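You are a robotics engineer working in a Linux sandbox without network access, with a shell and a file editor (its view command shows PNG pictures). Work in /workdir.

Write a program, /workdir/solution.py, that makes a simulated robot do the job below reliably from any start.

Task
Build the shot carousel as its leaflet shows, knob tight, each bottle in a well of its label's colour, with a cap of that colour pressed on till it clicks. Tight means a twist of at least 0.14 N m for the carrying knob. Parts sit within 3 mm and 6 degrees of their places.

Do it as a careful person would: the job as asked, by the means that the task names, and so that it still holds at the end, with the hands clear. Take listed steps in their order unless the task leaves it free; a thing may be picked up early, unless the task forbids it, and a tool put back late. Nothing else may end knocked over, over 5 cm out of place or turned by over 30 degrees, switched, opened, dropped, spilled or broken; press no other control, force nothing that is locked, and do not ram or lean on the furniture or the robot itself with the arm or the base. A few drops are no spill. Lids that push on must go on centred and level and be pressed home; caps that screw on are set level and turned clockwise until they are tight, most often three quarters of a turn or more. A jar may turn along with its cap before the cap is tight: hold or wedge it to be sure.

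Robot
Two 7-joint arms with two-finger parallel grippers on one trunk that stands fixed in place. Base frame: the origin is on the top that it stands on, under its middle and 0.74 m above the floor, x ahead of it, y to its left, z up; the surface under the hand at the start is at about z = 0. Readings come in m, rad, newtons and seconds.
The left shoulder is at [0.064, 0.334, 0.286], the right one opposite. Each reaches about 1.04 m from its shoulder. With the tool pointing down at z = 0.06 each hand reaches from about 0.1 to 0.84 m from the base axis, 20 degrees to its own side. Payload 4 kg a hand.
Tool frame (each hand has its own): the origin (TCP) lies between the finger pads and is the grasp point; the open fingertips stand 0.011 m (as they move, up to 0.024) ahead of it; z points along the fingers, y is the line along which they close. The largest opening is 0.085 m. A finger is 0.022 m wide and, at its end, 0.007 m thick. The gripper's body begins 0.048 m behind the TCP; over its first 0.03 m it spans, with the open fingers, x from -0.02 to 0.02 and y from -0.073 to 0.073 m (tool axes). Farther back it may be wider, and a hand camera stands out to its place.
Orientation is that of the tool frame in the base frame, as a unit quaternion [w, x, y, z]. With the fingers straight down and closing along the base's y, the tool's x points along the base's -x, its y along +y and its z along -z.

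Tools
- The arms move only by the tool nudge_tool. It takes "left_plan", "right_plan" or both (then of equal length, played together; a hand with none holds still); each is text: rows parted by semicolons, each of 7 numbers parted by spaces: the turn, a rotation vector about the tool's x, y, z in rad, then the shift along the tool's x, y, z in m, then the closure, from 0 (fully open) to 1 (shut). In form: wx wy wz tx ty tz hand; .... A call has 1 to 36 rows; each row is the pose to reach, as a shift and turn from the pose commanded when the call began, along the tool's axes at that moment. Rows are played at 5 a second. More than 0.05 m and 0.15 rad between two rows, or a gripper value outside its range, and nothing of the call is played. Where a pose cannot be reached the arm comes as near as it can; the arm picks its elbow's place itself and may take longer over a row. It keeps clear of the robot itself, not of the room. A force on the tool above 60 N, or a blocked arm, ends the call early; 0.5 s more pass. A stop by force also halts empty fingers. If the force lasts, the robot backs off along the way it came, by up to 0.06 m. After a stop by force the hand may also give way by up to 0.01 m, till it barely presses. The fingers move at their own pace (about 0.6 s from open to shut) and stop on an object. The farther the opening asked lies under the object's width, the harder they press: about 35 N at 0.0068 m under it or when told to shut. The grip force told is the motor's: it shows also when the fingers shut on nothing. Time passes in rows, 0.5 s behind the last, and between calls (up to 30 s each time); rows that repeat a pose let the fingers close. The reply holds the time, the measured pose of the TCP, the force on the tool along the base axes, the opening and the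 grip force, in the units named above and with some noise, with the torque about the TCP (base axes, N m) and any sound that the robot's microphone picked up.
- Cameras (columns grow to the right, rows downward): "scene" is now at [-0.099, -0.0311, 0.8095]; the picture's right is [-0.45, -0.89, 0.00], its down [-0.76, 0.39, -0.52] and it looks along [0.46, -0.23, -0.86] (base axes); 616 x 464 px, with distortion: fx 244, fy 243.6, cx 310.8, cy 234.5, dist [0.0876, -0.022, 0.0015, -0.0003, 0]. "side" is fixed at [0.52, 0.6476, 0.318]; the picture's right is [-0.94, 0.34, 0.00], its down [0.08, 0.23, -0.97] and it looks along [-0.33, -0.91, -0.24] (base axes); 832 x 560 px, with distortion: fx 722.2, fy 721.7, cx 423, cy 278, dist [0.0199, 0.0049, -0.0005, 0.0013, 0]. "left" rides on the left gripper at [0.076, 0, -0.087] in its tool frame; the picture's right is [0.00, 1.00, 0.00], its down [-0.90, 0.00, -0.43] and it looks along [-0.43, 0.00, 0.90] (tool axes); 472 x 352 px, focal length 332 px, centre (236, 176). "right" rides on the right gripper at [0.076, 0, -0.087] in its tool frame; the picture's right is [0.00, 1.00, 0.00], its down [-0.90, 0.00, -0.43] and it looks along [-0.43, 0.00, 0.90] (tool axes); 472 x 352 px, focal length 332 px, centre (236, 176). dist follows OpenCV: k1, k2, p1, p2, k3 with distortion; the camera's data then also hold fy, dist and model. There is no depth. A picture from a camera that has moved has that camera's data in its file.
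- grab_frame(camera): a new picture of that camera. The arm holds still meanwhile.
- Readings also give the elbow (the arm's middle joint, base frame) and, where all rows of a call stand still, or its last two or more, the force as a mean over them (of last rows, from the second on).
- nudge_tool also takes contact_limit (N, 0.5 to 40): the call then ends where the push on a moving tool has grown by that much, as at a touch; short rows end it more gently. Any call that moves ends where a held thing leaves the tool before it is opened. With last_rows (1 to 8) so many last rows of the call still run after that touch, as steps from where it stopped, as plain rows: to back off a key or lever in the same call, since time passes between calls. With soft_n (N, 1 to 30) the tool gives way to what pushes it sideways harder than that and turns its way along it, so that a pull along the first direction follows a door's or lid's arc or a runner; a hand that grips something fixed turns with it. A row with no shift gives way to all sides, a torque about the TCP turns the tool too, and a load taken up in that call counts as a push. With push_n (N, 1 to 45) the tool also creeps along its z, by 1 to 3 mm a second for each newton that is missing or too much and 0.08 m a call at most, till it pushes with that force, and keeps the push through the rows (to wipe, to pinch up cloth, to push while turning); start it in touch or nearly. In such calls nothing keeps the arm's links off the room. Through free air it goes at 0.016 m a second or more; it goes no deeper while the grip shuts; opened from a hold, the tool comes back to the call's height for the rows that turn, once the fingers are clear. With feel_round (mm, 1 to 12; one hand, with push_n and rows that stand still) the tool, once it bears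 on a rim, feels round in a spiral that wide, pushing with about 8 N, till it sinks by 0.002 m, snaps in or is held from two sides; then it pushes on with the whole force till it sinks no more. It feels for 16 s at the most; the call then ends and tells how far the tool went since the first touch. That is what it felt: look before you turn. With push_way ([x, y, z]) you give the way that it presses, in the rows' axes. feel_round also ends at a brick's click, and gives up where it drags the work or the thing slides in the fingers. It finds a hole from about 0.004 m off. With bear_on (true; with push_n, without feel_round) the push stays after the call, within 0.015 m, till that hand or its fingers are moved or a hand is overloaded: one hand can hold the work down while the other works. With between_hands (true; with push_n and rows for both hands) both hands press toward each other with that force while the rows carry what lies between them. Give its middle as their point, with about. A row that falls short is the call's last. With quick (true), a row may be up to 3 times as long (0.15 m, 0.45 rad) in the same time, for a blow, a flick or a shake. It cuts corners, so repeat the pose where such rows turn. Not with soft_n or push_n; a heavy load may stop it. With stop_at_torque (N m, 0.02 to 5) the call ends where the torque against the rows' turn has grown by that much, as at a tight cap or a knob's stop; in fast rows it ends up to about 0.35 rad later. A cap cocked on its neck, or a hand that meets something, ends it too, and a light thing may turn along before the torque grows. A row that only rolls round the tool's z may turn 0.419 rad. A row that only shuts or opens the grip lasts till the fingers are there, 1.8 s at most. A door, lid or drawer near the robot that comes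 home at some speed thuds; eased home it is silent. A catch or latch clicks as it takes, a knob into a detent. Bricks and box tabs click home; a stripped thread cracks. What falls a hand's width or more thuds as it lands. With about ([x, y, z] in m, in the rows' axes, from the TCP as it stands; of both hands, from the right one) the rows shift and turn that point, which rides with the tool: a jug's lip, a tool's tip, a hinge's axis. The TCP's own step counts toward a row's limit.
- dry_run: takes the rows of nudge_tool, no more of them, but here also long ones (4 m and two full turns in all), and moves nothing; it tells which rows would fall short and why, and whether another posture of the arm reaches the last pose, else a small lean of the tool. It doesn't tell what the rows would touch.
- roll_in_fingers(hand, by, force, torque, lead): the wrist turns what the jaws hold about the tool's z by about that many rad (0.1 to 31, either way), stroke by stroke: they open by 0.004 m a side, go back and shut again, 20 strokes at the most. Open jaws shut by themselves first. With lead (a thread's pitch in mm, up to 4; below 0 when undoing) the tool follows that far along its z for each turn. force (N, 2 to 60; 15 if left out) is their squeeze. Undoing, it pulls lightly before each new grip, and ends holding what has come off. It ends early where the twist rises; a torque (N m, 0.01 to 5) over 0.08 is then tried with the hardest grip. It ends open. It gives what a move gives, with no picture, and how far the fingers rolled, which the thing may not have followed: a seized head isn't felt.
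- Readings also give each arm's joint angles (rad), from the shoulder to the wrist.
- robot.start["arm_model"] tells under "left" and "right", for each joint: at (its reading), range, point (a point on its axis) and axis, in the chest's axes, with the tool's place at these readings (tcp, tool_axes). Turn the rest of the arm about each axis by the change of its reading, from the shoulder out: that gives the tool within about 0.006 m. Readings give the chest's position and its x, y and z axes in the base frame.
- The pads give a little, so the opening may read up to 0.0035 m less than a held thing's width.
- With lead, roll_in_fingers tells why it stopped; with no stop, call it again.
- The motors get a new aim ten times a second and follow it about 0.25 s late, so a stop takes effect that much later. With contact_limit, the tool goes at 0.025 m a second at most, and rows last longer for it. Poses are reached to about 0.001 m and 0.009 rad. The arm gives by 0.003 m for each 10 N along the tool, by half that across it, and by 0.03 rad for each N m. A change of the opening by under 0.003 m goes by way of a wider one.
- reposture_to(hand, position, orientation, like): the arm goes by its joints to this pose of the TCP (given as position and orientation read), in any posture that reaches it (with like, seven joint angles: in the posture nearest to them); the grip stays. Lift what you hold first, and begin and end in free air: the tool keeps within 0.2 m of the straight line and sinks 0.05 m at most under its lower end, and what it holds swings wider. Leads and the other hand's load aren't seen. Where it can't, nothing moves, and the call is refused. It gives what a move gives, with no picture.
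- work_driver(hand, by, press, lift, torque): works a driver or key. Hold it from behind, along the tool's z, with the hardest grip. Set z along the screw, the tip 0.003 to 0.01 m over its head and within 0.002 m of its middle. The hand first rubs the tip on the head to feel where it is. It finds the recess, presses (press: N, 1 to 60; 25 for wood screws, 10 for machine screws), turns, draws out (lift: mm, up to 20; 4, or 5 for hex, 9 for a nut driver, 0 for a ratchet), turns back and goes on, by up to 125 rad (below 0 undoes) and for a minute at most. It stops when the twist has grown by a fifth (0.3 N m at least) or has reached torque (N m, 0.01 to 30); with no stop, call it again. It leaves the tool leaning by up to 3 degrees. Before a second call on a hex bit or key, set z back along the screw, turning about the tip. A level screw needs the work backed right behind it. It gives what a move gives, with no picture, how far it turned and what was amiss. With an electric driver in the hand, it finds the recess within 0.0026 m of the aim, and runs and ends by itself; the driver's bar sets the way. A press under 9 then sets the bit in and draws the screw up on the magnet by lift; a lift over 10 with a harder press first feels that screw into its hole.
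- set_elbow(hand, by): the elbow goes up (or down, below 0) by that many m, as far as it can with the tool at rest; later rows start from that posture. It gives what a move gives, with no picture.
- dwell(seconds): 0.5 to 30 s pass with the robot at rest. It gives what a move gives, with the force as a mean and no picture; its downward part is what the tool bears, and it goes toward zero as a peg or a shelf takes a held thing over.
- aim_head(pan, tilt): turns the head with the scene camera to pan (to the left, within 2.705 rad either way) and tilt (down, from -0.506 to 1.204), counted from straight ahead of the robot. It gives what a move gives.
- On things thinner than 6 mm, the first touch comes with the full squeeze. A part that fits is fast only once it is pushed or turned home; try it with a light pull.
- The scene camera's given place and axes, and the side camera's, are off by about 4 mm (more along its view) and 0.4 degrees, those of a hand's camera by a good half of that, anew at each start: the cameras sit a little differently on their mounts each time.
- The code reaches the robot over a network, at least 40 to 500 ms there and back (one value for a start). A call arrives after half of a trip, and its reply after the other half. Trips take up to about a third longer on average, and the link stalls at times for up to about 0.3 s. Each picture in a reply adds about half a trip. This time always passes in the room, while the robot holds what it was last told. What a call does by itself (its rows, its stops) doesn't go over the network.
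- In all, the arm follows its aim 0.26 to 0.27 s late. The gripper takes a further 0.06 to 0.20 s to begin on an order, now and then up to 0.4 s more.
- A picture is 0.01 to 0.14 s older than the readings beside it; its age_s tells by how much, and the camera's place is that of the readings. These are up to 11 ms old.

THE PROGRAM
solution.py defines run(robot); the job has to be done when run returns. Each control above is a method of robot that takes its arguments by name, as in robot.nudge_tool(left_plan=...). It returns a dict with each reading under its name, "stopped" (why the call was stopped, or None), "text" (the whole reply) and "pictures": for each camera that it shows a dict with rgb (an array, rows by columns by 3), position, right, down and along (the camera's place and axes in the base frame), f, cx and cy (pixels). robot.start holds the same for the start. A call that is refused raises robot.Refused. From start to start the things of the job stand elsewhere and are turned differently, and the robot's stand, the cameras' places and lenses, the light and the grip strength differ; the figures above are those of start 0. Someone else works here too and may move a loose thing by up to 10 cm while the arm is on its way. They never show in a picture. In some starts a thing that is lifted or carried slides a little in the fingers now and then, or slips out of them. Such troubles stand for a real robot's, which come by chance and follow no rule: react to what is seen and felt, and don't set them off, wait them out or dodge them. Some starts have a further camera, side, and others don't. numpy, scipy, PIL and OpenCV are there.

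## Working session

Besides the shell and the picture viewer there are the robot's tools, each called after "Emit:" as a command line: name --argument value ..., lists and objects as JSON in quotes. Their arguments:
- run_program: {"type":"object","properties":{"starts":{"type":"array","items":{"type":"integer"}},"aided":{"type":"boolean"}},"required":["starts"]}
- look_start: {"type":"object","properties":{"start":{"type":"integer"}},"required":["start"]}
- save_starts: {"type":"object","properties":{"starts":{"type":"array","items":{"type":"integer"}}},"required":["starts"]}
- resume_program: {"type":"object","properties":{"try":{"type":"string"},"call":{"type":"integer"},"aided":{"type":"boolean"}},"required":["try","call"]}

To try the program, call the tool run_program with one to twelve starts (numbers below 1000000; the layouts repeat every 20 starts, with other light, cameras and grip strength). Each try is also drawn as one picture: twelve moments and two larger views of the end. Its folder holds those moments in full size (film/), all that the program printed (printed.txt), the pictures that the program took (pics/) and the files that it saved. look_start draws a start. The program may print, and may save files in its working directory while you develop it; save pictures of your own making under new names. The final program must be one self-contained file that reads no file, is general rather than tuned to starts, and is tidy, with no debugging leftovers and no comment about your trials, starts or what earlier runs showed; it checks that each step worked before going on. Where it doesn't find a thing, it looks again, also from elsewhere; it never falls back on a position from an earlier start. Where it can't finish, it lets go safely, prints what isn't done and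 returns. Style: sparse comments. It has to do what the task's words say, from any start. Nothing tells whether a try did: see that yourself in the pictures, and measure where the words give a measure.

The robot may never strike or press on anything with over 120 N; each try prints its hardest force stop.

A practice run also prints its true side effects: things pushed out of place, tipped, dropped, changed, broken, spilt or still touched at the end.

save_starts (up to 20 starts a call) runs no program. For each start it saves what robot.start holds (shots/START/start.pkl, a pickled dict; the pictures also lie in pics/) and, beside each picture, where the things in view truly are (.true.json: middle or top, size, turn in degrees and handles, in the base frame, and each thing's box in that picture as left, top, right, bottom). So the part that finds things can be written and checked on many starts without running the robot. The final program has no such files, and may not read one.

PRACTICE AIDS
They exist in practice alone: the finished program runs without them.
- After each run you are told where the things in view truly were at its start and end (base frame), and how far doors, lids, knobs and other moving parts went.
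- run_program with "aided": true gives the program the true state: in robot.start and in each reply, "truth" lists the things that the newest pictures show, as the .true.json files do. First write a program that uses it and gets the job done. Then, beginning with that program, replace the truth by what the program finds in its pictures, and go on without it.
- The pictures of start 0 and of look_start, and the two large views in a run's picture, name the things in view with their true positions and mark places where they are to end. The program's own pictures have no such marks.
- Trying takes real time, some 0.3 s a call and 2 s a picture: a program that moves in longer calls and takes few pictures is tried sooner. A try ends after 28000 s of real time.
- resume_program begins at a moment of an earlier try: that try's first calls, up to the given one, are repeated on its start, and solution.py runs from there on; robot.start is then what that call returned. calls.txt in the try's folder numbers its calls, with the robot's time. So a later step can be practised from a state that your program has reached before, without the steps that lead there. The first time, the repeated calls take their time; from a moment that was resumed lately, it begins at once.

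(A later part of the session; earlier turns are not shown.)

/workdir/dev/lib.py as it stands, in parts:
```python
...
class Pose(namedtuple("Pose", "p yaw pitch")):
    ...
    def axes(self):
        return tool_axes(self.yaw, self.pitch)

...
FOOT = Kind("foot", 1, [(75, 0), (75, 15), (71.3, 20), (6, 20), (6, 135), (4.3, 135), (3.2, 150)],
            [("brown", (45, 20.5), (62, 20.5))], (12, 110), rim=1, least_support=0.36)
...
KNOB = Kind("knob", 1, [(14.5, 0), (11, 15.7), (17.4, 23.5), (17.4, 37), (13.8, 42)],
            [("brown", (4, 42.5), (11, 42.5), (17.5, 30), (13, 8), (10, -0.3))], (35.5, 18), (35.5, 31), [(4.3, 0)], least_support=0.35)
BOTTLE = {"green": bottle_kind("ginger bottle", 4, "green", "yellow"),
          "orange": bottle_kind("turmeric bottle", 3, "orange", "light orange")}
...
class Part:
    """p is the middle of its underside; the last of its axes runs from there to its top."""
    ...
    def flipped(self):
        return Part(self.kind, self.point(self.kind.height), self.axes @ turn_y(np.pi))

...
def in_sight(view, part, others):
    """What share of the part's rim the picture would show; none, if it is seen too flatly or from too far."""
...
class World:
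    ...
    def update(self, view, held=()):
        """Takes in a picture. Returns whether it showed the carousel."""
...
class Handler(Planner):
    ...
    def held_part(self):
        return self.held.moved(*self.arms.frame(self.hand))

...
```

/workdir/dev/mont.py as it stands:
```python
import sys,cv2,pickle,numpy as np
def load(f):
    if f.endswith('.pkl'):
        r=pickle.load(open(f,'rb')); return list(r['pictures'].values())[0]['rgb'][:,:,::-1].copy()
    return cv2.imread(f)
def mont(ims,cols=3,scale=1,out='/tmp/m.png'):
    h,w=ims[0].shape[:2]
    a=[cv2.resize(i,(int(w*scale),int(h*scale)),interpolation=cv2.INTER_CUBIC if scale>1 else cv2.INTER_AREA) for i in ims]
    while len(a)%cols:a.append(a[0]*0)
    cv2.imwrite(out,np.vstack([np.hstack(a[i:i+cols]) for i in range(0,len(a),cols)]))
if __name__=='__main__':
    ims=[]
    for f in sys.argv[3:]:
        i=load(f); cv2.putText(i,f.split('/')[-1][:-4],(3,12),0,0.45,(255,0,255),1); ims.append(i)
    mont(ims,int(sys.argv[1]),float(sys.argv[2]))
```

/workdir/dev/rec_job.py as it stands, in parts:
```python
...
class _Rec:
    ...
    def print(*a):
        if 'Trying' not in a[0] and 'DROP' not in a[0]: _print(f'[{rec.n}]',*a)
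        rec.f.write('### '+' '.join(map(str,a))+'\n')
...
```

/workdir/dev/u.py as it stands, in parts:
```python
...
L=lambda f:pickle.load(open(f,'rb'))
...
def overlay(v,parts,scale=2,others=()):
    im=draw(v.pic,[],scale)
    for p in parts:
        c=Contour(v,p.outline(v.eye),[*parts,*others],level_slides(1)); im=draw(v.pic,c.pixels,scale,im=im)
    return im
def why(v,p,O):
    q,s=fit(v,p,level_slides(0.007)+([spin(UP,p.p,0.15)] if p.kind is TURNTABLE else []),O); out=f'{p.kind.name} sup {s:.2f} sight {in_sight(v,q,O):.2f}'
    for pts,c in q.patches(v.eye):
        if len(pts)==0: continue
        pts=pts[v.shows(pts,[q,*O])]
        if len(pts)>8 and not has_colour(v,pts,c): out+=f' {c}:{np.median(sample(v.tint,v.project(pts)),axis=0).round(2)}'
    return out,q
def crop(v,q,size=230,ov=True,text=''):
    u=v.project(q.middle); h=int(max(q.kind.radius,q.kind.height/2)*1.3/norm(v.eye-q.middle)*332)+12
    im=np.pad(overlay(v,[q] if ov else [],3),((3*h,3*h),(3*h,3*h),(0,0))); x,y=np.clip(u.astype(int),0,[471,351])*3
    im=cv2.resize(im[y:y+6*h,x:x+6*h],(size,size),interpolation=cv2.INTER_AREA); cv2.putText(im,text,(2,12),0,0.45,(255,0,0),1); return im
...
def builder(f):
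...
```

```bash
cd /workdir && cat dev/u.py dev/rec_job.py dev/stress_job.py dev/lg; ls runs/026_start64 | head -30; dev/lg 026_start64 180 222 200
```

```text
import sys,pickle,glob,json,time
sys.path.insert(0,'/workdir/dev')
from lib import *
from mont import mont
np.set_printoptions(suppress=True,precision=4,linewidth=170)
L=lambda f:pickle.load(open(f,'rb'))
def toolof(r,h):
    if h+'_orientation' not in r:
        p=r['pictures'][h]; A=np.array([p['right'],p['down'],p['along']]); R=A.T@CAMERA_AXES
        R=Rotation.from_matrix(R).as_matrix()
        return p['position']-R@[0.0757,0,-0.0855],R
    w,x,y,z=r[h+'_orientation']; return np.array(r[h+'_position']),Rotation.from_quat([x,y,z,w]).as_matrix()
def draw(pic,pix,scale=2,col=(255,0,255),im=None):
    if im is None: im=cv2.resize(pic['rgb'][:,:,::-1].copy(),None,fx=scale,fy=scale,interpolation=cv2.INTER_CUBIC)
    for u in pix:
        cv2.circle(im,tuple((((u+0.5)*scale-0.5)*16).round().astype(int).tolist()),12,col,-1,cv2.LINE_AA,4)
    return im
NAMES={'carousel foot':FOOT,'bearing ring':RING,'day turntable':TURNTABLE,'ginger shot bottle':BOTTLE['green'],'turmeric shot bottle':BOTTLE['orange'],'column sleeve':SLEEVE,'green shot cap':CAP['green'],'orange shot cap':CAP['orange'],'carrying knob':KNOB}
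def truth_parts(truth):
    return [Part(NAMES[t['name']],at_height(t['centre'],t['foot_top_z'][0]),turn_z(np.radians(t['yaw']+(-90 if t['name']=='day turntable' else 0)))) for t in truth if t['name'] in NAMES]
def hv(r,mount=None,width=None):
    h=[k for k in r['pictures'] if k in HANDS][0]
    v=HandView(r['pictures'][h],h,toolof(r,h),width or r.get(h+'_width',OPEN),np.zeros(6) if mount is None else mount[h]); v.pic=r['pictures'][h]; return v
CAMERA_AXES = np.array([[0, 1, 0], [-0.90259, 0, -0.4305], [-0.4305, 0, 0.90259]])
def handpk(d): return [r for r in map(L,sorted(glob.glob(d+'/g*.pkl'))) if set(r['pictures'])&set(HANDS)]
def overlay(v,parts,scale=2,others=()):
    im=draw(v.pic,[],scale)
    for p in parts:
        c=Contour(v,p.outline(v.eye),[*parts,*others],level_slides(1)); im=draw(v.pic,c.pixels,scale,im=im)
    return im
def why(v,p,O):
    q,s=fit(v,p,level_slides(0.007)+([spin(UP,p.p,0.15)] if p.kind is TURNTABLE else []),O); out=f'{p.kind.name} sup {s:.2f} sight {in_sight(v,q,O):.2f}'
    for pts,c in q.patches(v.eye):
        if len(pts)==0: continue
        pts=pts[v.shows(pts,[q,*O])]
        if len(pts)>8 and not has_colour(v,pts,c): out+=f' {c}:{np.median(sample(v.tint,v.project(pts)),axis=0).round(2)}'
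    return out,q
def crop(v,q,size=230,ov=True,text=''):
    u=v.project(q.middle); h=int(max(q.kind.radius,q.kind.height/2)*1.3/norm(v.eye-q.middle)*332)+12
    im=np.pad(overlay(v,[q] if ov else [],3),((3*h,3*h),(3*h,3*h),(0,0))); x,y=np.clip(u.astype(int),0,[471,351])*3
    im=cv2.resize(im[y:y+6*h,x:x+6*h],(size,size),interpolation=cv2.INTER_AREA); cv2.putText(im,text,(2,12),0,0.45,(255,0,0),1); return im
KN={k.name:k for k in KINDS}
def state(f):
    r=L(f); s=r['state']; P=lambda t:Part(KN[t[0]],t[1],t[2])
    v=hv(r,s['mounts']); loose={P(t):n for t,n in s['loose']}; built=[P(t) for t in s['built']]
    held=[P(s['held']).moved(*v.tool)] if s['held'] else []
    return r,v,loose,built,held
class _R:
    def dry_run(s,**k): return {'text':''}
def builder(f):
    r=L(f); s=r['state']; n=int(f.split('_start')[1].split('/')[0]); R=_R()
    R.start=r.get('start') or L(f'/workdir/shots/{n%20}/start.pkl'); b=Builder(R); b.arms.reading=r
    P=lambda t:Part(KN[t[0]],t[1],t[2])
    for h in HANDS: b.arms.aim[h]=b.arms.frame(h)
    b.space.room=s['room'] and Room(**s['room']); w=b.world; w.mounts=s['mounts']; w.loose={P(t):n for t,n in s['loose']}; w.built=[P(t) for t in s['built']]
    b.held=s['held'] and P(s['held']); h=[k for k in r['pictures'] if k in HANDS]
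    if h: b.hand=h[0]; b.view=hv(r,s['mounts'])
    return b


import pickle as _pk,time as _tm,sys as _sys
class _Rec:
    def __init__(s,robot):
        s._r=robot; s.start=robot.start; s.Refused=robot.Refused; s.last=robot.start; s.n=0; s.f=open('log.txt','w')
    def __getattr__(s,name):
        f=getattr(s._r,name)
        def g(**k):
            fr=_sys._getframe(1); st=[]; b=None
            while fr:
                n=fr.f_code.co_name
                if isinstance(fr.f_locals.get('self'),Builder): b=fr.f_locals['self']
                if n not in ('call','play','follow','add'): st.append(n)
                fr=fr.f_back
            s.n+=1
            try: r=f(**k)
            except Exception as e:
                s.f.write(f'{s.n} {name} REFUSED {e} {k}\n'); s.f.flush(); raise
            h=k.get('hand') or ('left' if 'left_plan' in k else 'right' if 'right_plan' in k else b.hand)
            o=f"{s.n} {'/'.join(st[::-1][-4:])}"
            if 'left_position' in r:
                s.last=r
                if name!='dwell': s.f.write(f"{o} t{r['t']:.0f} {h[0]} {(np.array(r[h+'_position'])*1000).round(1).tolist()} E{(np.array(r[h+'_elbow'][:2])*1000).round().astype(int).tolist()} F{r[h+'_force']} Tz{r[h+'_wrist_torque'][2]} w{r[h+'_width']*1000:.1f} {r.get('heard') or ''} {(r['stopped'] or '').split('; the commanded')[0]}\n")
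            if name=='dry_run' and 'short' in r['text']: s.f.write(f"{o} {r['text']}\n")
            if name=='grab_frame':
                T=lambda p:(p.kind.name,p.p,p.axes)
                _pk.dump({**s.last,**r,'state':dict(loose=[(T(p),n) for p,n in b.world.loose.items()],built=[T(p) for p in b.world.built],held=b.held and T(b.held),mounts=b.world.mounts,room=b.space.room and vars(b.space.room),where=o,origin=b.origin and T(b.origin),knob=(b.knob_turned,b.knob_tight),closure=b.arms.closure)},open(f'g{s.n:04d}.pkl','wb'))
                s.f.write(f"{o} PIC held={b.held and (b.held.kind.name,(b.held.p*1000).round(1).tolist(),round(float(b.held.axes[0,2]),3))}\n")
            s.f.flush()
            return r
        return g
_run=run
_print=print
def run(robot):
    global print
    t0=_tm.time(); rec=_Rec(robot)
    def print(*a):
        if 'Trying' not in a[0] and 'DROP' not in a[0]: _print(f'[{rec.n}]',*a)
        rec.f.write('### '+' '.join(map(str,a))+'\n')
    _run(rec); _print('real',round(_tm.time()-t0),'cpu',round(_tm.process_time()))


# practice only: opens the fingers now and then during a lift or carry, to exercise the recovery
import os as _os
_rng=np.random.default_rng(int(_os.getcwd().split('_start')[1]))
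_plan=Arms.plan
def _dropping(self,hand,rows):
    k=_plan(self,hand,rows); fr=_sys._getframe(1); st=[]; b=None
    while fr:
        st.append(fr.f_code.co_name)
        if isinstance(fr.f_locals.get('self'),Builder): b=fr.f_locals['self']
        fr=fr.f_back
    if st[0]=='play' and b.held and len(rows)>4 and 'add' in st and ('carry' in st or st[3]=='pick') and _rng.uniform()<0.16:
        R=[r.split() for r in k[hand+'_plan'].split('; ')]; i=_rng.integers(0,len(R)-2)
        for r in R[i:i+3]: r[-1]=f'{max(0,1-(b.origin.grip_width+0.012)/OPEN):.3f}'
        R=(R+[R[-1][:6]+['1']]*5)[:36]; R[-1][-1]='1'
        print(f'DROP {b.held.kind.name} {"carry" if "carry" in st else "lift"} {i}/{len(rows)}')
        return {hand+'_plan':'; '.join(map(' '.join,R))}
    return k
Arms.plan=_dropping
#!/bin/bash
awk -v a=$2 -v b=$3 '{if($1!="###")n=$1} n>=a && n<=b' /workdir/runs/$1/log.txt | sed 's/fetch\///; s/stopped in row \([0-9]*\) ([a-z]* hand)/STOP\1/; s/the force on the tool changed by as much as was asked/touch/' | cut -c1-${4:-200}
calls.txt
film
film.png
g0001.pkl
g0007.pkl
g0011.pkl
g0015.pkl
g0019.pkl
g0025.pkl
g0030.pkl
g0034.pkl
g0038.pkl
g0043.pkl
g0047.pkl
g0051.pkl
g0055.pkl
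g0060.pkl
g0067.pkl
g0071.pkl
g0075.pkl
g0079.pkl
g0086.pkl
g0095.pkl
g0099.pkl
g0108.pkl
g0112.pkl
g0119.pkl
g0125.pkl
g0129.pkl
g0136.pkl
180 pick/make_sure/approach/travel t331 l [429.1, -47.5, 131.5] E[256, 152] F[-0.5, 0.5, -0.1] Tz-0.01 w51.8  
182 pick/make_sure/approach/picture PIC held=None
183 step/pick/reach_round/move t339 l [430.5, -47.4, 41.4] E[285, 120] F[0.5, -0.9, 0.4] Tz-0.02 w51.8  
184 step/pick/close_on/grip t341 l [430.5, -47.4, 41.3] E[285, 120] F[-0.1, 0.1, 1.2] Tz0.04 w35.6  
185 advance/step/pick/move t343 l [430.4, -46.7, 151.8] E[252, 157] F[-0.6, 0.3, -0.7] Tz0.02 w35.6  
### DROP knob carry 0/7
187 hover/<genexpr>/carry/travel t347 l [322.1, 89.0, 226.0] E[129, 280] F[-0.4, -0.4, 0.5] Tz0.0 w0.0 thud 
189 step/hover/look_at_held/picture PIC held=('knob', [0.7, 0.0, 41.3], 0.002)
190 hover/look_at_held/check_hold/grip t350 l [322.1, 89.0, 226.1] E[132, 280] F[-0.1, -0.3, 0.6] Tz0.04 w0.0  
### Trying again: the knob has slipped out of the fingers.
192 advance/find_carousel/view_of/travel t353 l [321.0, 90.3, 325.5] E[54, 343] F[0.3, -0.4, 0.8] Tz0.0 w0.0  
193 advance/find_carousel/view_of/grip t354 l [321.1, 90.3, 325.2] E[54, 343] F[-0.3, -0.2, 0.4] Tz0.02 w84.6  
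195 advance/find_carousel/view_of/picture PIC held=None
197 step/clear_doubts/view_of/travel t362 l [431.9, -41.1, 277.2] E[234, 233] F[-0.3, 0.2, -0.4] Tz0.0 w84.6  
199 step/clear_doubts/view_of/picture PIC held=None
201 pick/make_sure/approach/travel t368 l [511.1, 63.4, 130.3] E[327, 256] F[0.5, -0.2, 0.1] Tz-0.01 w52.2  
203 pick/make_sure/approach/picture PIC held=None
204 step/pick/reach_round/move t376 l [510.5, 61.3, 40.7] E[356, 231] F[0.0, 0.4, 0.3] Tz0.01 w52.2  
205 pick/close_on/settle/move t377 l [511.3, 60.2, 40.9] E[358, 230] F[0.5, 0.2, 0.3] Tz0.0 w52.2  
206 step/pick/close_on/grip t379 l [512.5, 60.0, 44.5] E[358, 231] F[0.4, 0.7, 5.8] Tz-0.01 w29.6  
207 step/pick/close_on/grip t380 l [512.2, 60.2, 44.3] E[358, 230] F[0.3, -0.1, 0.0] Tz-0.05 w51.1  
### Trying again: the fingers did not close on the knob.
208 advance/get_clear/withdraw/move t382 l [511.4, 60.8, 131.8] E[322, 253] F[-0.6, 0.0, 0.6] Tz0.01 w51.1  
210 advance/find_carousel/view_of/travel t387 l [322.1, 91.1, 325.4] E[64, 334] F[0.0, 0.6, 0.1] Tz0.02 w51.1  
211 advance/find_carousel/view_of/grip t388 l [321.6, 90.9, 325.2] E[64, 334] F[-0.4, -0.3, 0.0] Tz-0.05 w85.2  
213 advance/find_carousel/view_of/picture PIC held=None
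215 pick/make_sure/approach/travel t394 l [511.5, 61.4, 130.3] E[287, 200] F[0.0, 0.7, -0.7] Tz0.04 w51.2  
217 pick/make_sure/approach/picture PIC held=None
218 step/pick/reach_round/move t402 l [514.0, 60.2, 41.1] E[330, 182] F[-0.7, -0.2, -0.3] Tz0.0 w51.2  
219 step/pick/close_on/grip t404 l [515.4, 59.2, 45.3] E[326, 186] F[0.1, -0.7, 5.9] Tz0.0 w28.0  
220 step/pick/close_on/grip t406 l [515.2, 59.3, 45.4] E[326, 186] F[0.9, -1.7, -0.7] Tz0.05 w51.0  
### Trying again: the fingers did not close on the knob.
221 advance/get_clear/withdraw/move t408 l [513.8, 59.9, 131.7] E[292, 200] F[0.3, 0.8, -0.3] Tz0.03 w51.0  
```

```bash
cd /workdir && cat > /tmp/a.py <<'E'
from u import *
ims=[]
for f in ['026_start64/g0199','026_start64/g0203','026_start64/g0217','026_start64/g0289']:
    try:
        b=builder(f'runs/{f}.pkl')
    except Exception as e: print(e); continue
    v=b.view; b.world.update(v)
    ks=[p for p in b.world.loose if p.kind is KNOB]
    for k in ks: print(f,k.p,k.axes[:,2],b.world.loose[k],why(v,k,[])[0])
    ims.append(overlay(v,[],2))
mont(ims,2)
E
dev/py /tmp/a.py; grep -n "PIC" runs/026_start67/log.txt | sed -n '50,90p' | cut -c1-140
```

```text
026_start64/g0199 [0.5119 0.063  0.    ] [0. 0. 1.] 1 knob sup 0.38 sight 1.00
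026_start64/g0203 [0.5115 0.0606 0.    ] [0. 0. 1.] 2 knob sup 0.27 sight 1.00
026_start64/g0217 [0.5146 0.0595 0.    ] [0. 0. 1.] 2 knob sup 0.29 sight 1.00
026_start64/g0289 [0.5176 0.0585 0.    ] [0. 0. 1.] 1 knob sup 0.27 sight 1.00
181:274 step/clear_doubts/view_of/picture PIC held=None
183:278 step/clear_doubts/view_of/picture PIC held=None
185:282 pick/make_sure/approach/picture PIC held=None
189:287 advance/find_carousel/view_of/picture PIC held=None
191:291 step/clear_doubts/view_of/picture PIC held=None
193:295 step/clear_doubts/view_of/picture PIC held=None
195:299 pick/make_sure/approach/picture PIC held=None
204:309 advance/find_carousel/view_of/picture PIC held=None
206:313 step/clear_doubts/view_of/picture PIC held=None
208:317 pick/make_sure/approach/picture PIC held=None
218:328 advance/find_carousel/view_of/picture PIC held=None
220:332 step/clear_doubts/view_of/picture PIC held=None
222:336 step/clear_doubts/view_of/picture PIC held=None
226:343 search/survey/view_of/picture PIC held=None
228:347 search/survey/view_of/picture PIC held=None
230:351 search/survey/view_of/picture PIC held=None
233:357 search/survey/view_of/picture PIC held=None
235:361 search/survey/view_of/picture PIC held=None
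237:365 search/survey/view_of/picture PIC held=None
239:369 search/survey/view_of/picture PIC held=None
241:373 pick/make_sure/approach/picture PIC held=None
251:384 advance/find_carousel/view_of/picture PIC held=None
253:388 step/clear_doubts/view_of/picture PIC held=None
255:392 step/clear_doubts/view_of/picture PIC held=None
257:396 pick/make_sure/approach/picture PIC held=None
267:407 advance/find_carousel/view_of/picture PIC held=None
269:411 step/clear_doubts/view_of/picture PIC held=None
271:415 pick/make_sure/approach/picture PIC held=None
280:425 advance/find_carousel/view_of/picture PIC held=None
282:429 step/clear_doubts/view_of/picture PIC held=None
284:433 step/clear_doubts/view_of/picture PIC held=None
286:437 pick/make_sure/approach/picture PIC held=None
293:446 step/hover/look_at_held/picture PIC held=('knob', [0.1, 0.0, 42.2], 0.002)
309:464 step/hover/look_at_held/picture PIC held=('knob', [0.8, 0.0, 41.8], 0.034)
328:484 <genexpr>/try_spot/look_at_held/picture PIC held=('knob', [0.8, 0.0, 41.1], 0.034)
338:495 set_down/<genexpr>/try_spot/picture PIC held=None
341:500 advance/find_carousel/view_of/picture PIC held=None
343:504 pick/make_sure/approach/picture PIC held=None
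347:509 advance/find_carousel/view_of/picture PIC held=None
349:513 step/clear_doubts/view_of/picture PIC held=None
351:517 step/clear_doubts/view_of/picture PIC held=None
```

View /tmp/m.png

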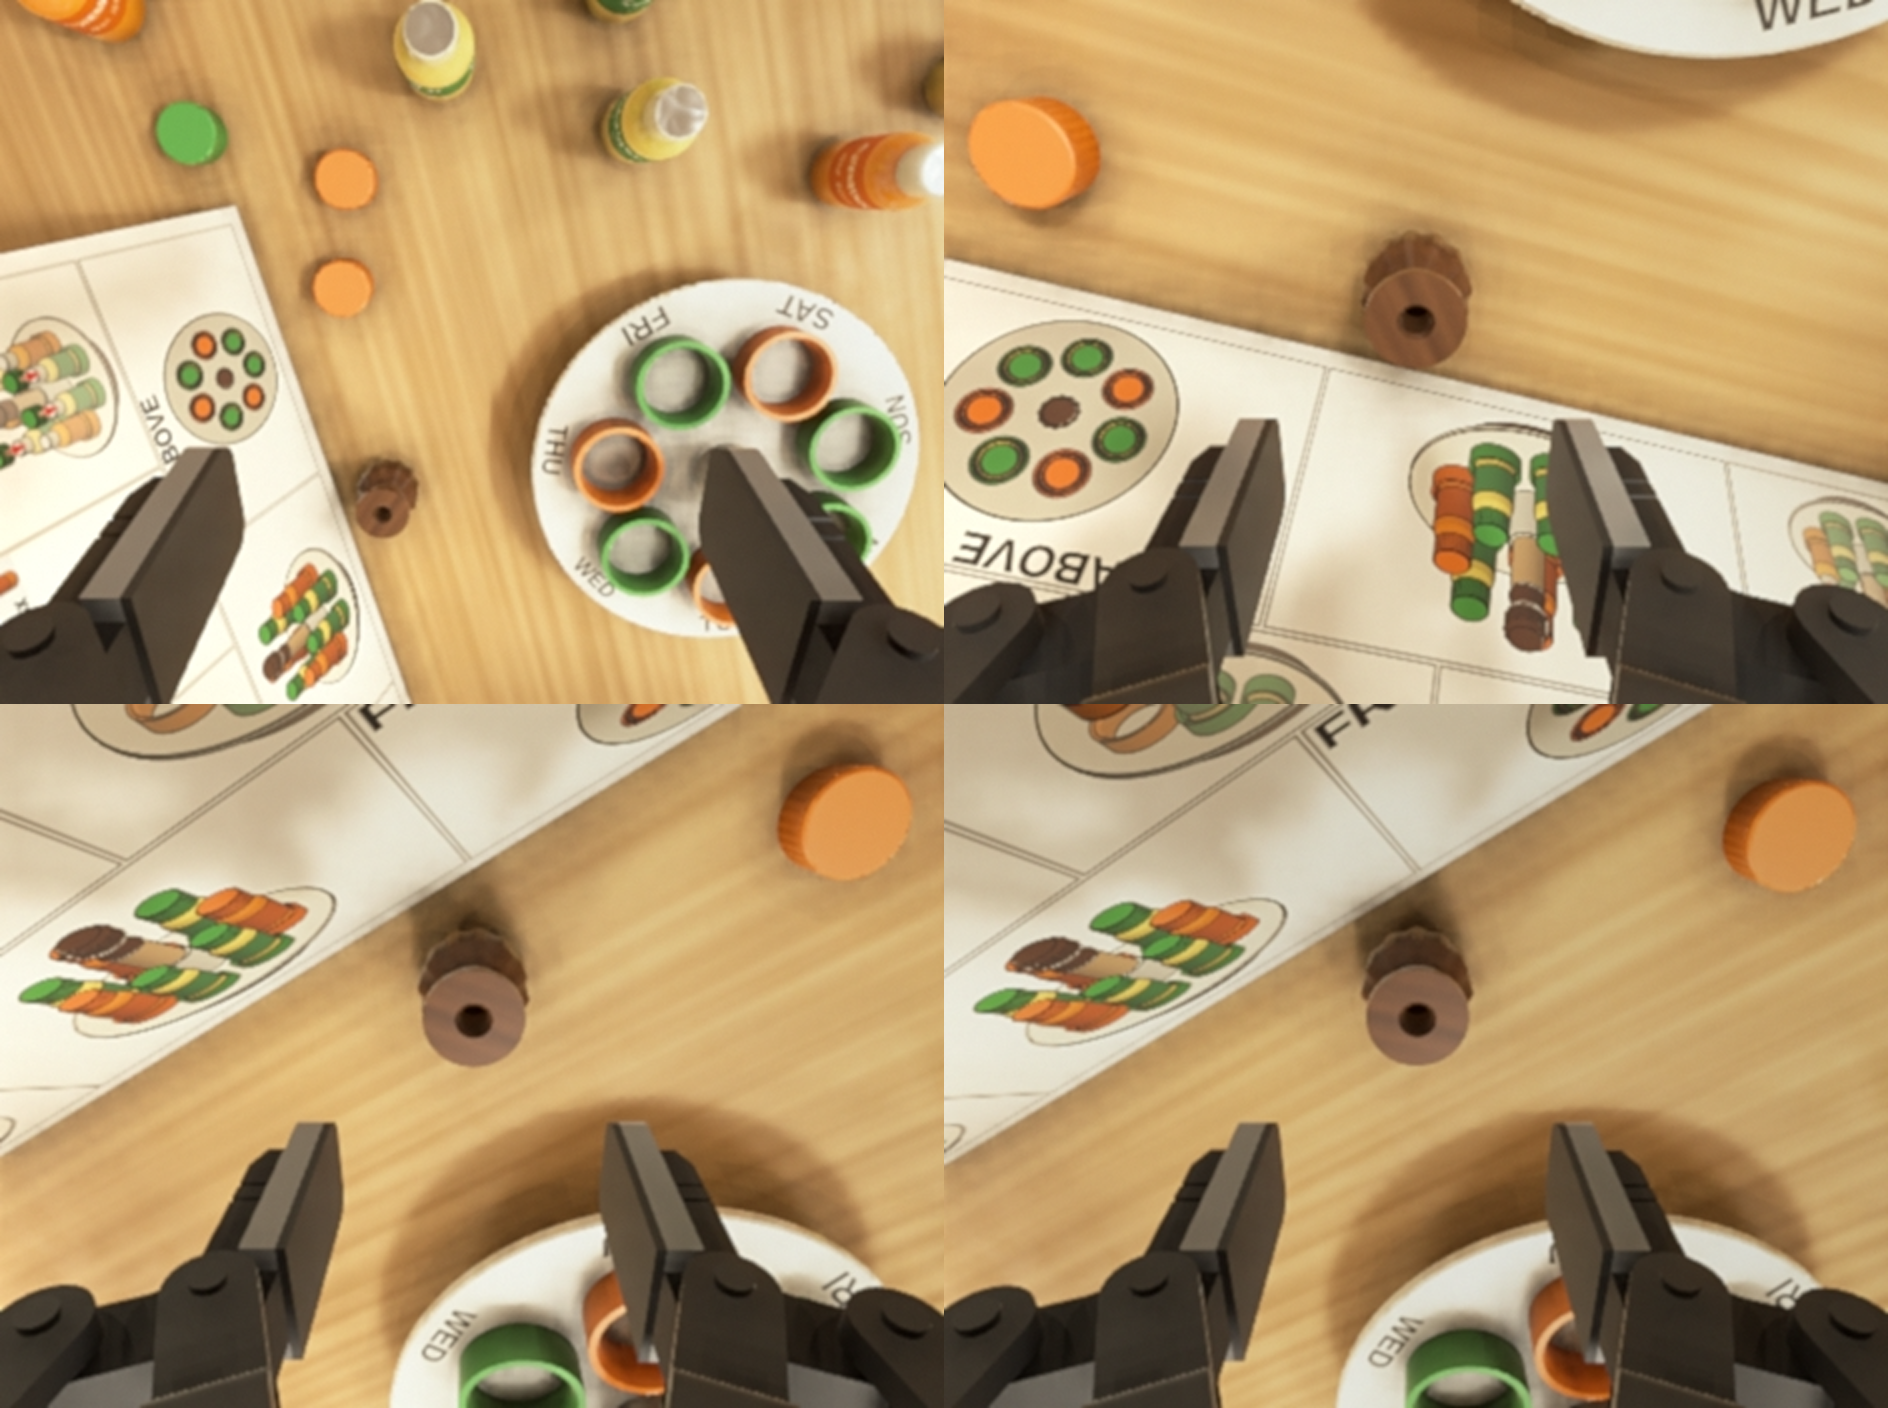

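```bash
cd /workdir && cat > /tmp/a.py <<'E'
from u import *
ims=[]
for f in ['026_start67/g0274','026_start67/g0282','026_start67/g0299','026_start67/g0437','026_start67/g0446','026_start67/g0504','026_start64/g0199','026_start64/g0203']:
    b=builder(f'runs/{f}.pkl')
    v=b.view; b.world.update(v)
    ks=[p for p in b.world.loose if p.kind is KNOB] or [b.held_part()]
    for k in ks[-1:]:
        print(f,k.p,k.axes[:,2],why(v,k,[])[0],'|',why(v,k.flipped(),[])[0])
        ims.append(crop(v,k,ov=False,text=f[-8:]))
mont(ims,4)
E
dev/py /tmp/a.py; grep -n "60 N\|above\|force stop" runs/026_start67/log.txt | cut -c1-250; cat runs/026_start67/printed.txt | tail -8 | cut -c1-400
```

```text
026_start67/g0274 [ 0.5656 -0.3199  0.    ] [0. 0. 1.] knob sup 0.15 sight 1.00 brown:[ 0.06 -0.02 -0.  ] | knob sup 0.11 sight 1.00 brown:[ 0.06 -0.02 -0.  ]
026_start67/g0282 [ 0.4963 -0.3305  0.    ] [0. 0. 1.] knob sup 0.26 sight 1.00 | knob sup 0.42 sight 1.00
026_start67/g0299 [ 0.4971 -0.3288  0.    ] [0. 0. 1.] knob sup 0.30 sight 1.00 | knob sup 0.39 sight 1.00
026_start67/g0437 [ 0.4995 -0.3293  0.    ] [0. 0. 1.] knob sup 0.31 sight 1.00 | knob sup 0.44 sight 1.00
026_start67/g0446 [ 0.2804 -0.0478  0.1855] [ 0.0085 -0.0018  1.    ] knob sup 0.29 sight 1.00 | knob sup 0.29 sight 1.00
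026_start67/g0504 [ 0.5191 -0.3533  0.    ] [ 0.0007 -0.0012  1.    ] knob sup 0.26 sight 1.00 | knob sup 0.39 sight 1.00
026_start64/g0199 [0.5119 0.063  0.    ] [0. 0. 1.] knob sup 0.38 sight 1.00 | knob sup 0.47 sight 1.00
026_start64/g0203 [0.5115 0.0606 0.    ] [0. 0. 1.] knob sup 0.27 sight 1.00 | knob sup 0.39 sight 1.00
[768] Stopping: the same step keeps failing.
[770] Not done: 1 x knob not in place; 4 x ginger bottle not in place; 3 x turmeric bottle not in place; 4 x green cap not in place; 3 x orange cap not in place; knob not tight.
real 2101 cpu 192
```

View /tmp/m.png

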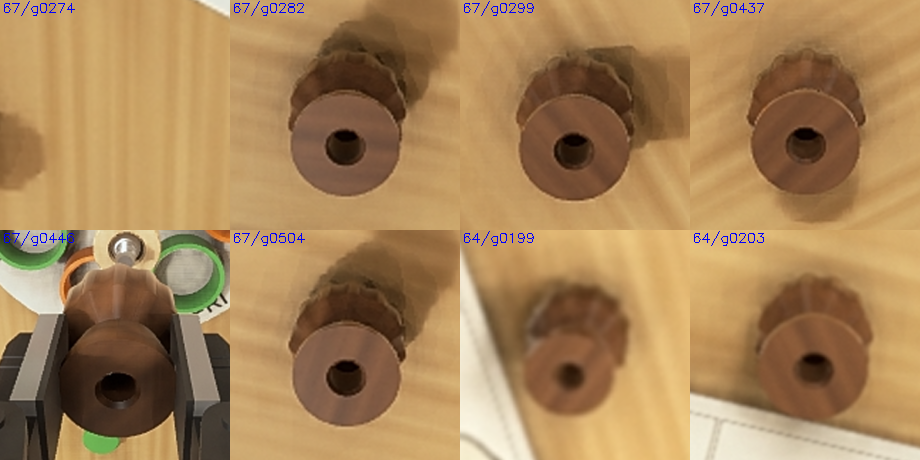

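```bash
cd /workdir && grep -n "stopped\|force" runs/026_start67/log.txt | grep -v "changed by as much" | cut -c1-330; dev/lg 026_start67 446 480 190
```

```text
433:640 step/insert/settle/move t1106 r [282.0, -51.8, 191.0] E[144, -290] F[-0.6, -1.0, 3.7] Tz-0.03 w33.3  stopped in row 2 (right hand): the force on the tool passed its limit at 65 N (the readings are from after the stop)
446 step/hover/look_at_held/picture PIC held=('knob', [0.1, 0.0, 42.2], 0.002)
447 hover/look_at_held/check_hold/grip t761 r [280.8, -48.1, 227.7] E[130, -273] F[-0.2, 0.5, -0.6] Tz0.03 w29.1  
448 run/advance/step/insert t763 r [280.5, -50.6, 197.3] E[139, -269] F[-0.7, -1.0, -0.9] Tz-0.01 w29.1  
449 step/insert/settle/move t764 r [280.5, -50.7, 197.3] E[139, -269] F[0.6, -0.1, -0.1] Tz0.0 w29.1  
450 step/insert/settle/move t765 r [281.3, -50.4, 197.0] E[140, -268] F[0.1, -0.6, -0.7] Tz-0.01 w29.1  
451 step/insert/check_hold/grip t766 r [281.4, -50.5, 196.8] E[140, -268] F[-0.2, 0.3, 0.1] Tz0.01 w29.1  
452 step/insert/lower/move t767 r [281.3, -50.7, 195.6] E[139, -263] F[-0.1, -0.8, 0.1] Tz0.01 w29.1  STOP3: touch
453 insert/lower/check_hold/grip t768 r [281.4, -50.6, 195.6] E[139, -263] F[-0.4, 0.3, 0.7] Tz0.03 w29.1  
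454 step/insert/lower/move t770 r [281.2, -50.4, 195.6] E[138, -265] F[-0.4, 0.1, 0.6] Tz-0.01 w29.1  STOP3: touch
455 insert/lower/check_hold/grip t770 r [281.2, -50.4, 195.6] E[138, -265] F[-0.7, 0.0, 0.3] Tz-0.03 w29.1  
456 advance/step/insert/press t788 r [281.6, -50.6, 194.7] E[139, -271] F[1.3, -0.8, 8.2] Tz-0.02 w28.6  
457 step/insert/lower/move t789 r [280.7, -51.4, 194.7] E[138, -269] F[0.3, 0.2, 0.6] Tz0.0 w28.6  STOP3: touch
458 insert/lower/check_hold/grip t790 r [279.1, -51.0, 194.7] E[142, -267] F[0.9, 0.2, 0.6] Tz-0.02 w28.6  
459 step/insert/raise_held/move t791 r [279.1, -51.4, 227.1] E[127, -281] F[-0.1, -0.2, -0.4] Tz-0.01 w28.6  
460 insert/raise_held/check_hold/grip t792 r [279.0, -51.3, 226.8] E[127, -282] F[0.1, 0.2, -0.4] Tz0.0 w28.6  
462 hover/<genexpr>/carry/travel t793 r [279.1, -50.1, 226.5] E[127, -282] F[-0.5, 0.2, -1.7] Tz0.01 w28.6  
464 step/hover/look_at_held/picture PIC held=('knob', [0.8, 0.0, 41.8], 0.034)
465 hover/look_at_held/check_hold/grip t796 r [279.2, -50.1, 226.6] E[127, -282] F[0.0, 0.3, -0.5] Tz0.02 w28.6  
466 run/advance/step/insert t798 r [278.8, -50.0, 195.8] E[140, -267] F[0.3, 0.1, -0.7] Tz0.0 w28.6  
467 step/insert/settle/move t799 r [279.7, -50.2, 196.0] E[142, -271] F[-0.5, -0.8, -0.7] Tz-0.02 w28.6  
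468 step/insert/settle/move t800 r [280.8, -50.4, 195.9] E[145, -268] F[0.1, -0.5, -0.1] Tz0.03 w28.6  
469 step/insert/check_hold/grip t801 r [280.7, -50.4, 195.8] E[145, -268] F[-0.1, -0.2, 0.0] Tz0.02 w28.6  
470 step/insert/lower/move t802 r [280.7, -50.1, 194.9] E[145, -267] F[-0.3, 0.5, 0.5] Tz0.01 w28.6  STOP4: touch
471 insert/lower/check_hold/grip t803 r [280.6, -50.1, 194.9] E[145, -267] F[-0.3, 0.0, 0.0] Tz0.01 w28.6  
472 step/insert/lower/move t804 r [280.3, -50.1, 194.8] E[142, -268] F[-0.3, -1.0, -0.7] Tz0.03 w28.6  STOP3: touch
473 insert/lower/check_hold/grip t805 r [280.3, -50.0, 194.8] E[141, -266] F[-0.1, 0.1, -0.5] Tz-0.01 w28.6  
474 advance/step/insert/press t823 r [280.4, -49.7, 194.6] E[142, -270] F[-3.3, -1.0, 7.1] Tz0.0 w28.6  
475 step/insert/lower/move t824 r [281.4, -49.6, 194.6] E[141, -269] F[-0.4, -0.1, 1.1] Tz0.01 w28.6  STOP3: touch
476 insert/lower/check_hold/grip t825 r [281.4, -49.6, 194.6] E[141, -269] F[-0.1, 0.0, 0.1] Tz0.0 w28.6  
477 step/insert/raise_held/move t826 r [281.2, -49.8, 226.6] E[133, -280] F[-0.2, -0.8, 0.6] Tz0.02 w28.6  
478 insert/raise_held/check_hold/grip t827 r [281.4, -49.7, 226.7] E[133, -280] F[-0.6, 0.6, -0.3] Tz0.01 w28.6  
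### Trying again: the knob does not go down to its place.
479 advance/get_clear/check_hold/grip t828 r [281.4, -49.7, 226.6] E[133, -280] F[0.4, 0.7, -1.5] Tz0.01 w28.6  
480 get_clear/raise_held/check_hold/grip t829 r [281.4, -49.7, 226.6] E[133, -280] F[0.0, -0.2, -0.2] Tz-0.02 w28.6  
```

```bash
cd /workdir; ls runs/026_start65/film; dev/lg 026_start65 780 830 170; python3 - <<'E'
import cv2,glob,numpy as np
ims=[]
for s in (60,75,63,65):
    f=sorted(glob.glob(f'/workdir/runs/026_start{s}/film.png'))[0]
    im=cv2.imread(f); print(im.shape)
E
```

```text
00_0s.png
01_39s.png
02_84s.png
03_158s.png
04_247s.png
05_390s.png
06_570s.png
07_708s.png
08_872s.png
09_1137s.png
10_1398s.png
11_1638s.png
780 pick/make_sure/approach/picture PIC held=None
781 step/pick/reach_round/move t1356 r [268.3, -303.4, 32.1] E[261, -243] F[-0.5, 0.3, -0.2] Tz-0.01 w47.2  
782 pick/close_on/settle/move t1356 r [269.4, -303.1, 31.2] E[261, -245] F[-0.1, 0.6, 0.1] Tz-0.04 w47.2  
783 step/pick/close_on/grip t1358 r [269.5, -303.0, 31.3] E[261, -245] F[0.4, 0.6, -0.7] Tz0.0 w30.7  
### DROP green cap lift 0/7
784 advance/step/pick/move t1361 r [268.8, -301.5, 140.8] E[136, -296] F[1.2, -0.9, 0.5] Tz0.01 w0.0  
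785 step/pick/check_hold/grip t1362 r [268.8, -301.5, 140.8] E[136, -296] F[0.9, 0.3, 0.0] Tz0.0 w0.0  
### Trying again: the green cap has slipped out of the fingers.
787 advance/find_carousel/view_of/travel t1365 r [342.1, 71.3, 326.6] E[140, -233] F[1.0, -0.2, 0.4] Tz-0.01 w0.0  
788 advance/find_carousel/view_of/grip t1366 r [342.1, 71.1, 327.0] E[140, -238] F[0.2, -0.4, 1.2] Tz0.04 w85.1  
790 advance/find_carousel/view_of/picture PIC held=None
792 step/clear_doubts/view_of/travel t1372 r [339.5, -303.5, 256.5] E[95, -321] F[-0.5, -0.4, 0.3] Tz-0.01 w85.1  
794 step/clear_doubts/view_of/picture PIC held=None
796 pick/make_sure/approach/travel t1376 r [285.5, -304.5, 120.4] E[178, -284] F[-0.2, 0.2, 0.1] Tz0.02 w47.2  
798 pick/make_sure/approach/picture PIC held=None
799 step/pick/reach_round/move t1383 r [266.4, -303.1, 31.7] E[273, -272] F[-0.1, 0.3, 0.1] Tz0.0 w47.2  
800 pick/close_on/settle/move t1384 r [269.1, -303.5, 31.8] E[273, -272] F[-0.1, -0.3, -0.3] Tz0.0 w47.2  
801 pick/close_on/settle/move t1384 r [269.1, -304.6, 30.3] E[277, -274] F[-0.2, -0.7, -0.3] Tz0.0 w47.2  
802 step/pick/close_on/grip t1386 r [268.9, -304.1, 30.3] E[278, -274] F[-0.4, -0.2, 0.4] Tz-0.02 w30.8  
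803 advance/step/pick/move t1388 r [267.2, -304.0, 142.0] E[142, -296] F[-0.2, 0.4, 0.3] Tz-0.02 w30.8  
### DROP green cap carry 13/18
805 hover/<genexpr>/carry/travel t1394 r [388.1, 115.6, 216.7] E[242, -83] F[-0.2, 0.1, -0.7] Tz0.05 w0.1 thud 
807 step/hover/look_at_held/picture PIC held=('green cap', [5.6, 0.0, 29.7], -0.198)
808 hover/look_at_held/check_hold/grip t1396 r [388.1, 115.6, 216.6] E[242, -83] F[-0.7, 0.3, 0.0] Tz-0.01 w0.1  
### Trying again: the green cap has slipped out of the fingers.
810 advance/find_carousel/view_of/travel t1398 r [340.7, 70.7, 327.5] E[123, -226] F[-0.1, 0.6, -0.6] Tz-0.02 w0.1  
811 advance/find_carousel/view_of/grip t1399 r [340.7, 70.8, 327.2] E[123, -226] F[-0.1, 0.0, 0.1] Tz0.02 w84.8  
813 advance/find_carousel/view_of/picture PIC held=None
814 view_of/travel/straighten/reposture t1408 r [233.1, -242.8, 260.6] E[-11, -392] F[-0.7, 0.0, 0.8] Tz0.0 w84.8  
816 step/clear_doubts/view_of/travel t1408 r [232.6, -242.2, 254.0] E[-9, -389] F[-0.2, -0.3, 0.1] Tz0.01 w84.8  
818 step/clear_doubts/view_of/picture PIC held=None
820 step/clear_doubts/view_of/travel t1415 r [318.3, -254.5, 254.1] E[74, -331] F[-0.5, 0.0, -0.1] Tz0.0 w84.8  
822 step/clear_doubts/view_of/picture PIC held=None
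824 step/clear_doubts/view_of/travel t1422 r [450.5, 79.4, 255.8] E[241, -138] F[0.3, -0.4, -0.1] Tz-0.03 w84.8  
826 step/clear_doubts/view_of/picture PIC held=None
828 step/clear_doubts/view_of/travel t1429 r [439.2, 165.8, 254.7] E[280, -67] F[0.1, 0.2, -0.3] Tz0.04 w84.8  
830 step/clear_doubts/view_of/picture PIC held=None
(1000, 1280, 3)
(1000, 1280, 3)
(1000, 1280, 3)
(1000, 1280, 3)
```

```bash
cd /workdir && cat > /tmp/a.py <<'E'
from u import *
ims=[]
fs=sorted(glob.glob('runs/026_start65/g*.pkl'))
fs=[f for f in fs if int(f[-8:-4])>=813]
for f in [fs[0],fs[3],fs[4]]+fs[5:14]:
    r=L(f); h=[k for k in r['pictures']][0]
    im=r['pictures'][h]['rgb'][:,:,::-1].copy(); cv2.putText(im,f[-8:-4],(2,14),0,0.5,(255,0,0),1); ims.append(im)
mont(ims,3)
E
dev/py /tmp/a.py
```

```text
(no output)
```

View /tmp/m.png

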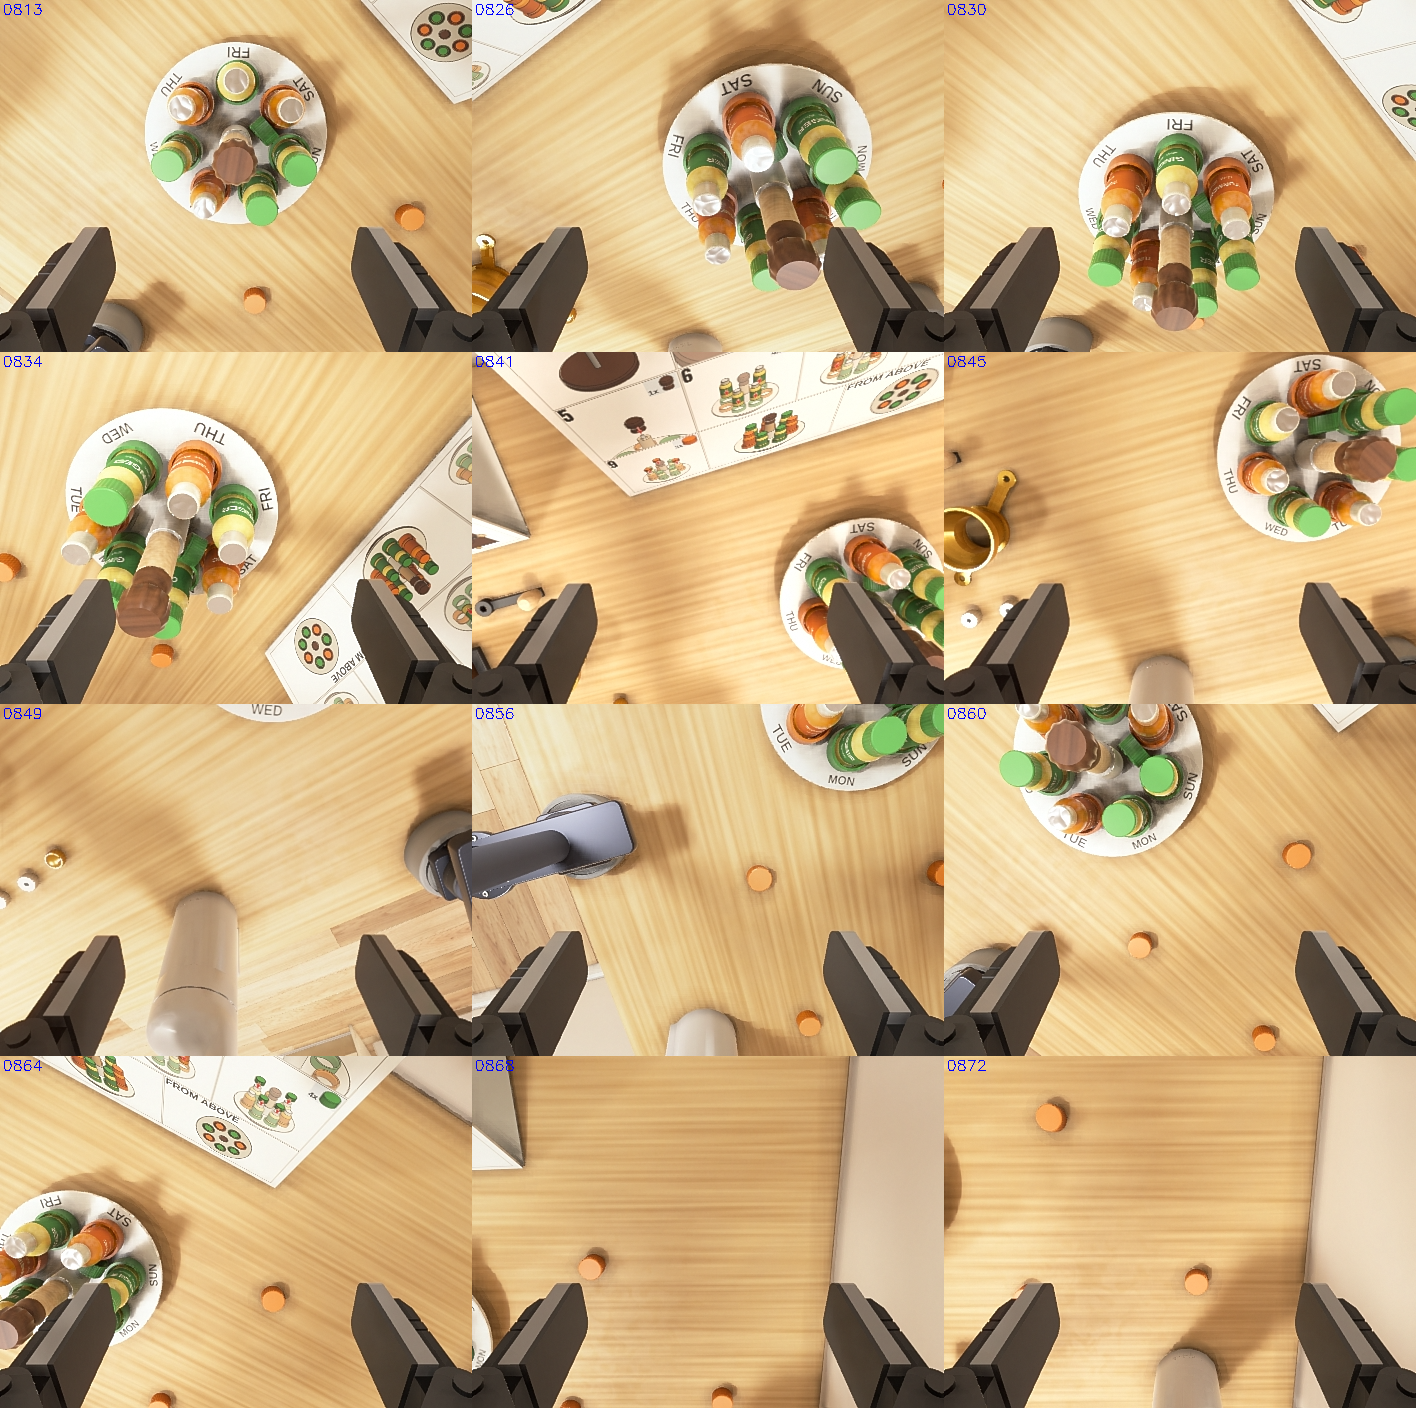

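```bash
cd /workdir && cat > /tmp/a.py <<'E'
from u import *
ims=[]
for run,first,p,kind in (('026_start60',86,None,FOOT),('026_start75',83,None,FOOT),('026_start63',396,[0.354,-0.155,0.0],BOTTLE['orange'])):
    n=0
    for f in sorted(glob.glob(f'runs/{run}/g*.pkl')):
        if int(f[-8:-4])<first: continue
        b=builder(f); v=b.view
        q=b.world.built[0] if p is None else Part(kind,np.array(p))
        if in_sight(v,q,[])>0.9:
            ims.append(crop(v,q,size=250,ov=False,text=f[-12:-4])); n+=1
            if n==(4 if p is None else 8): break
mont(ims,4)
E
dev/py /tmp/a.py
```

```text
(no output)
```

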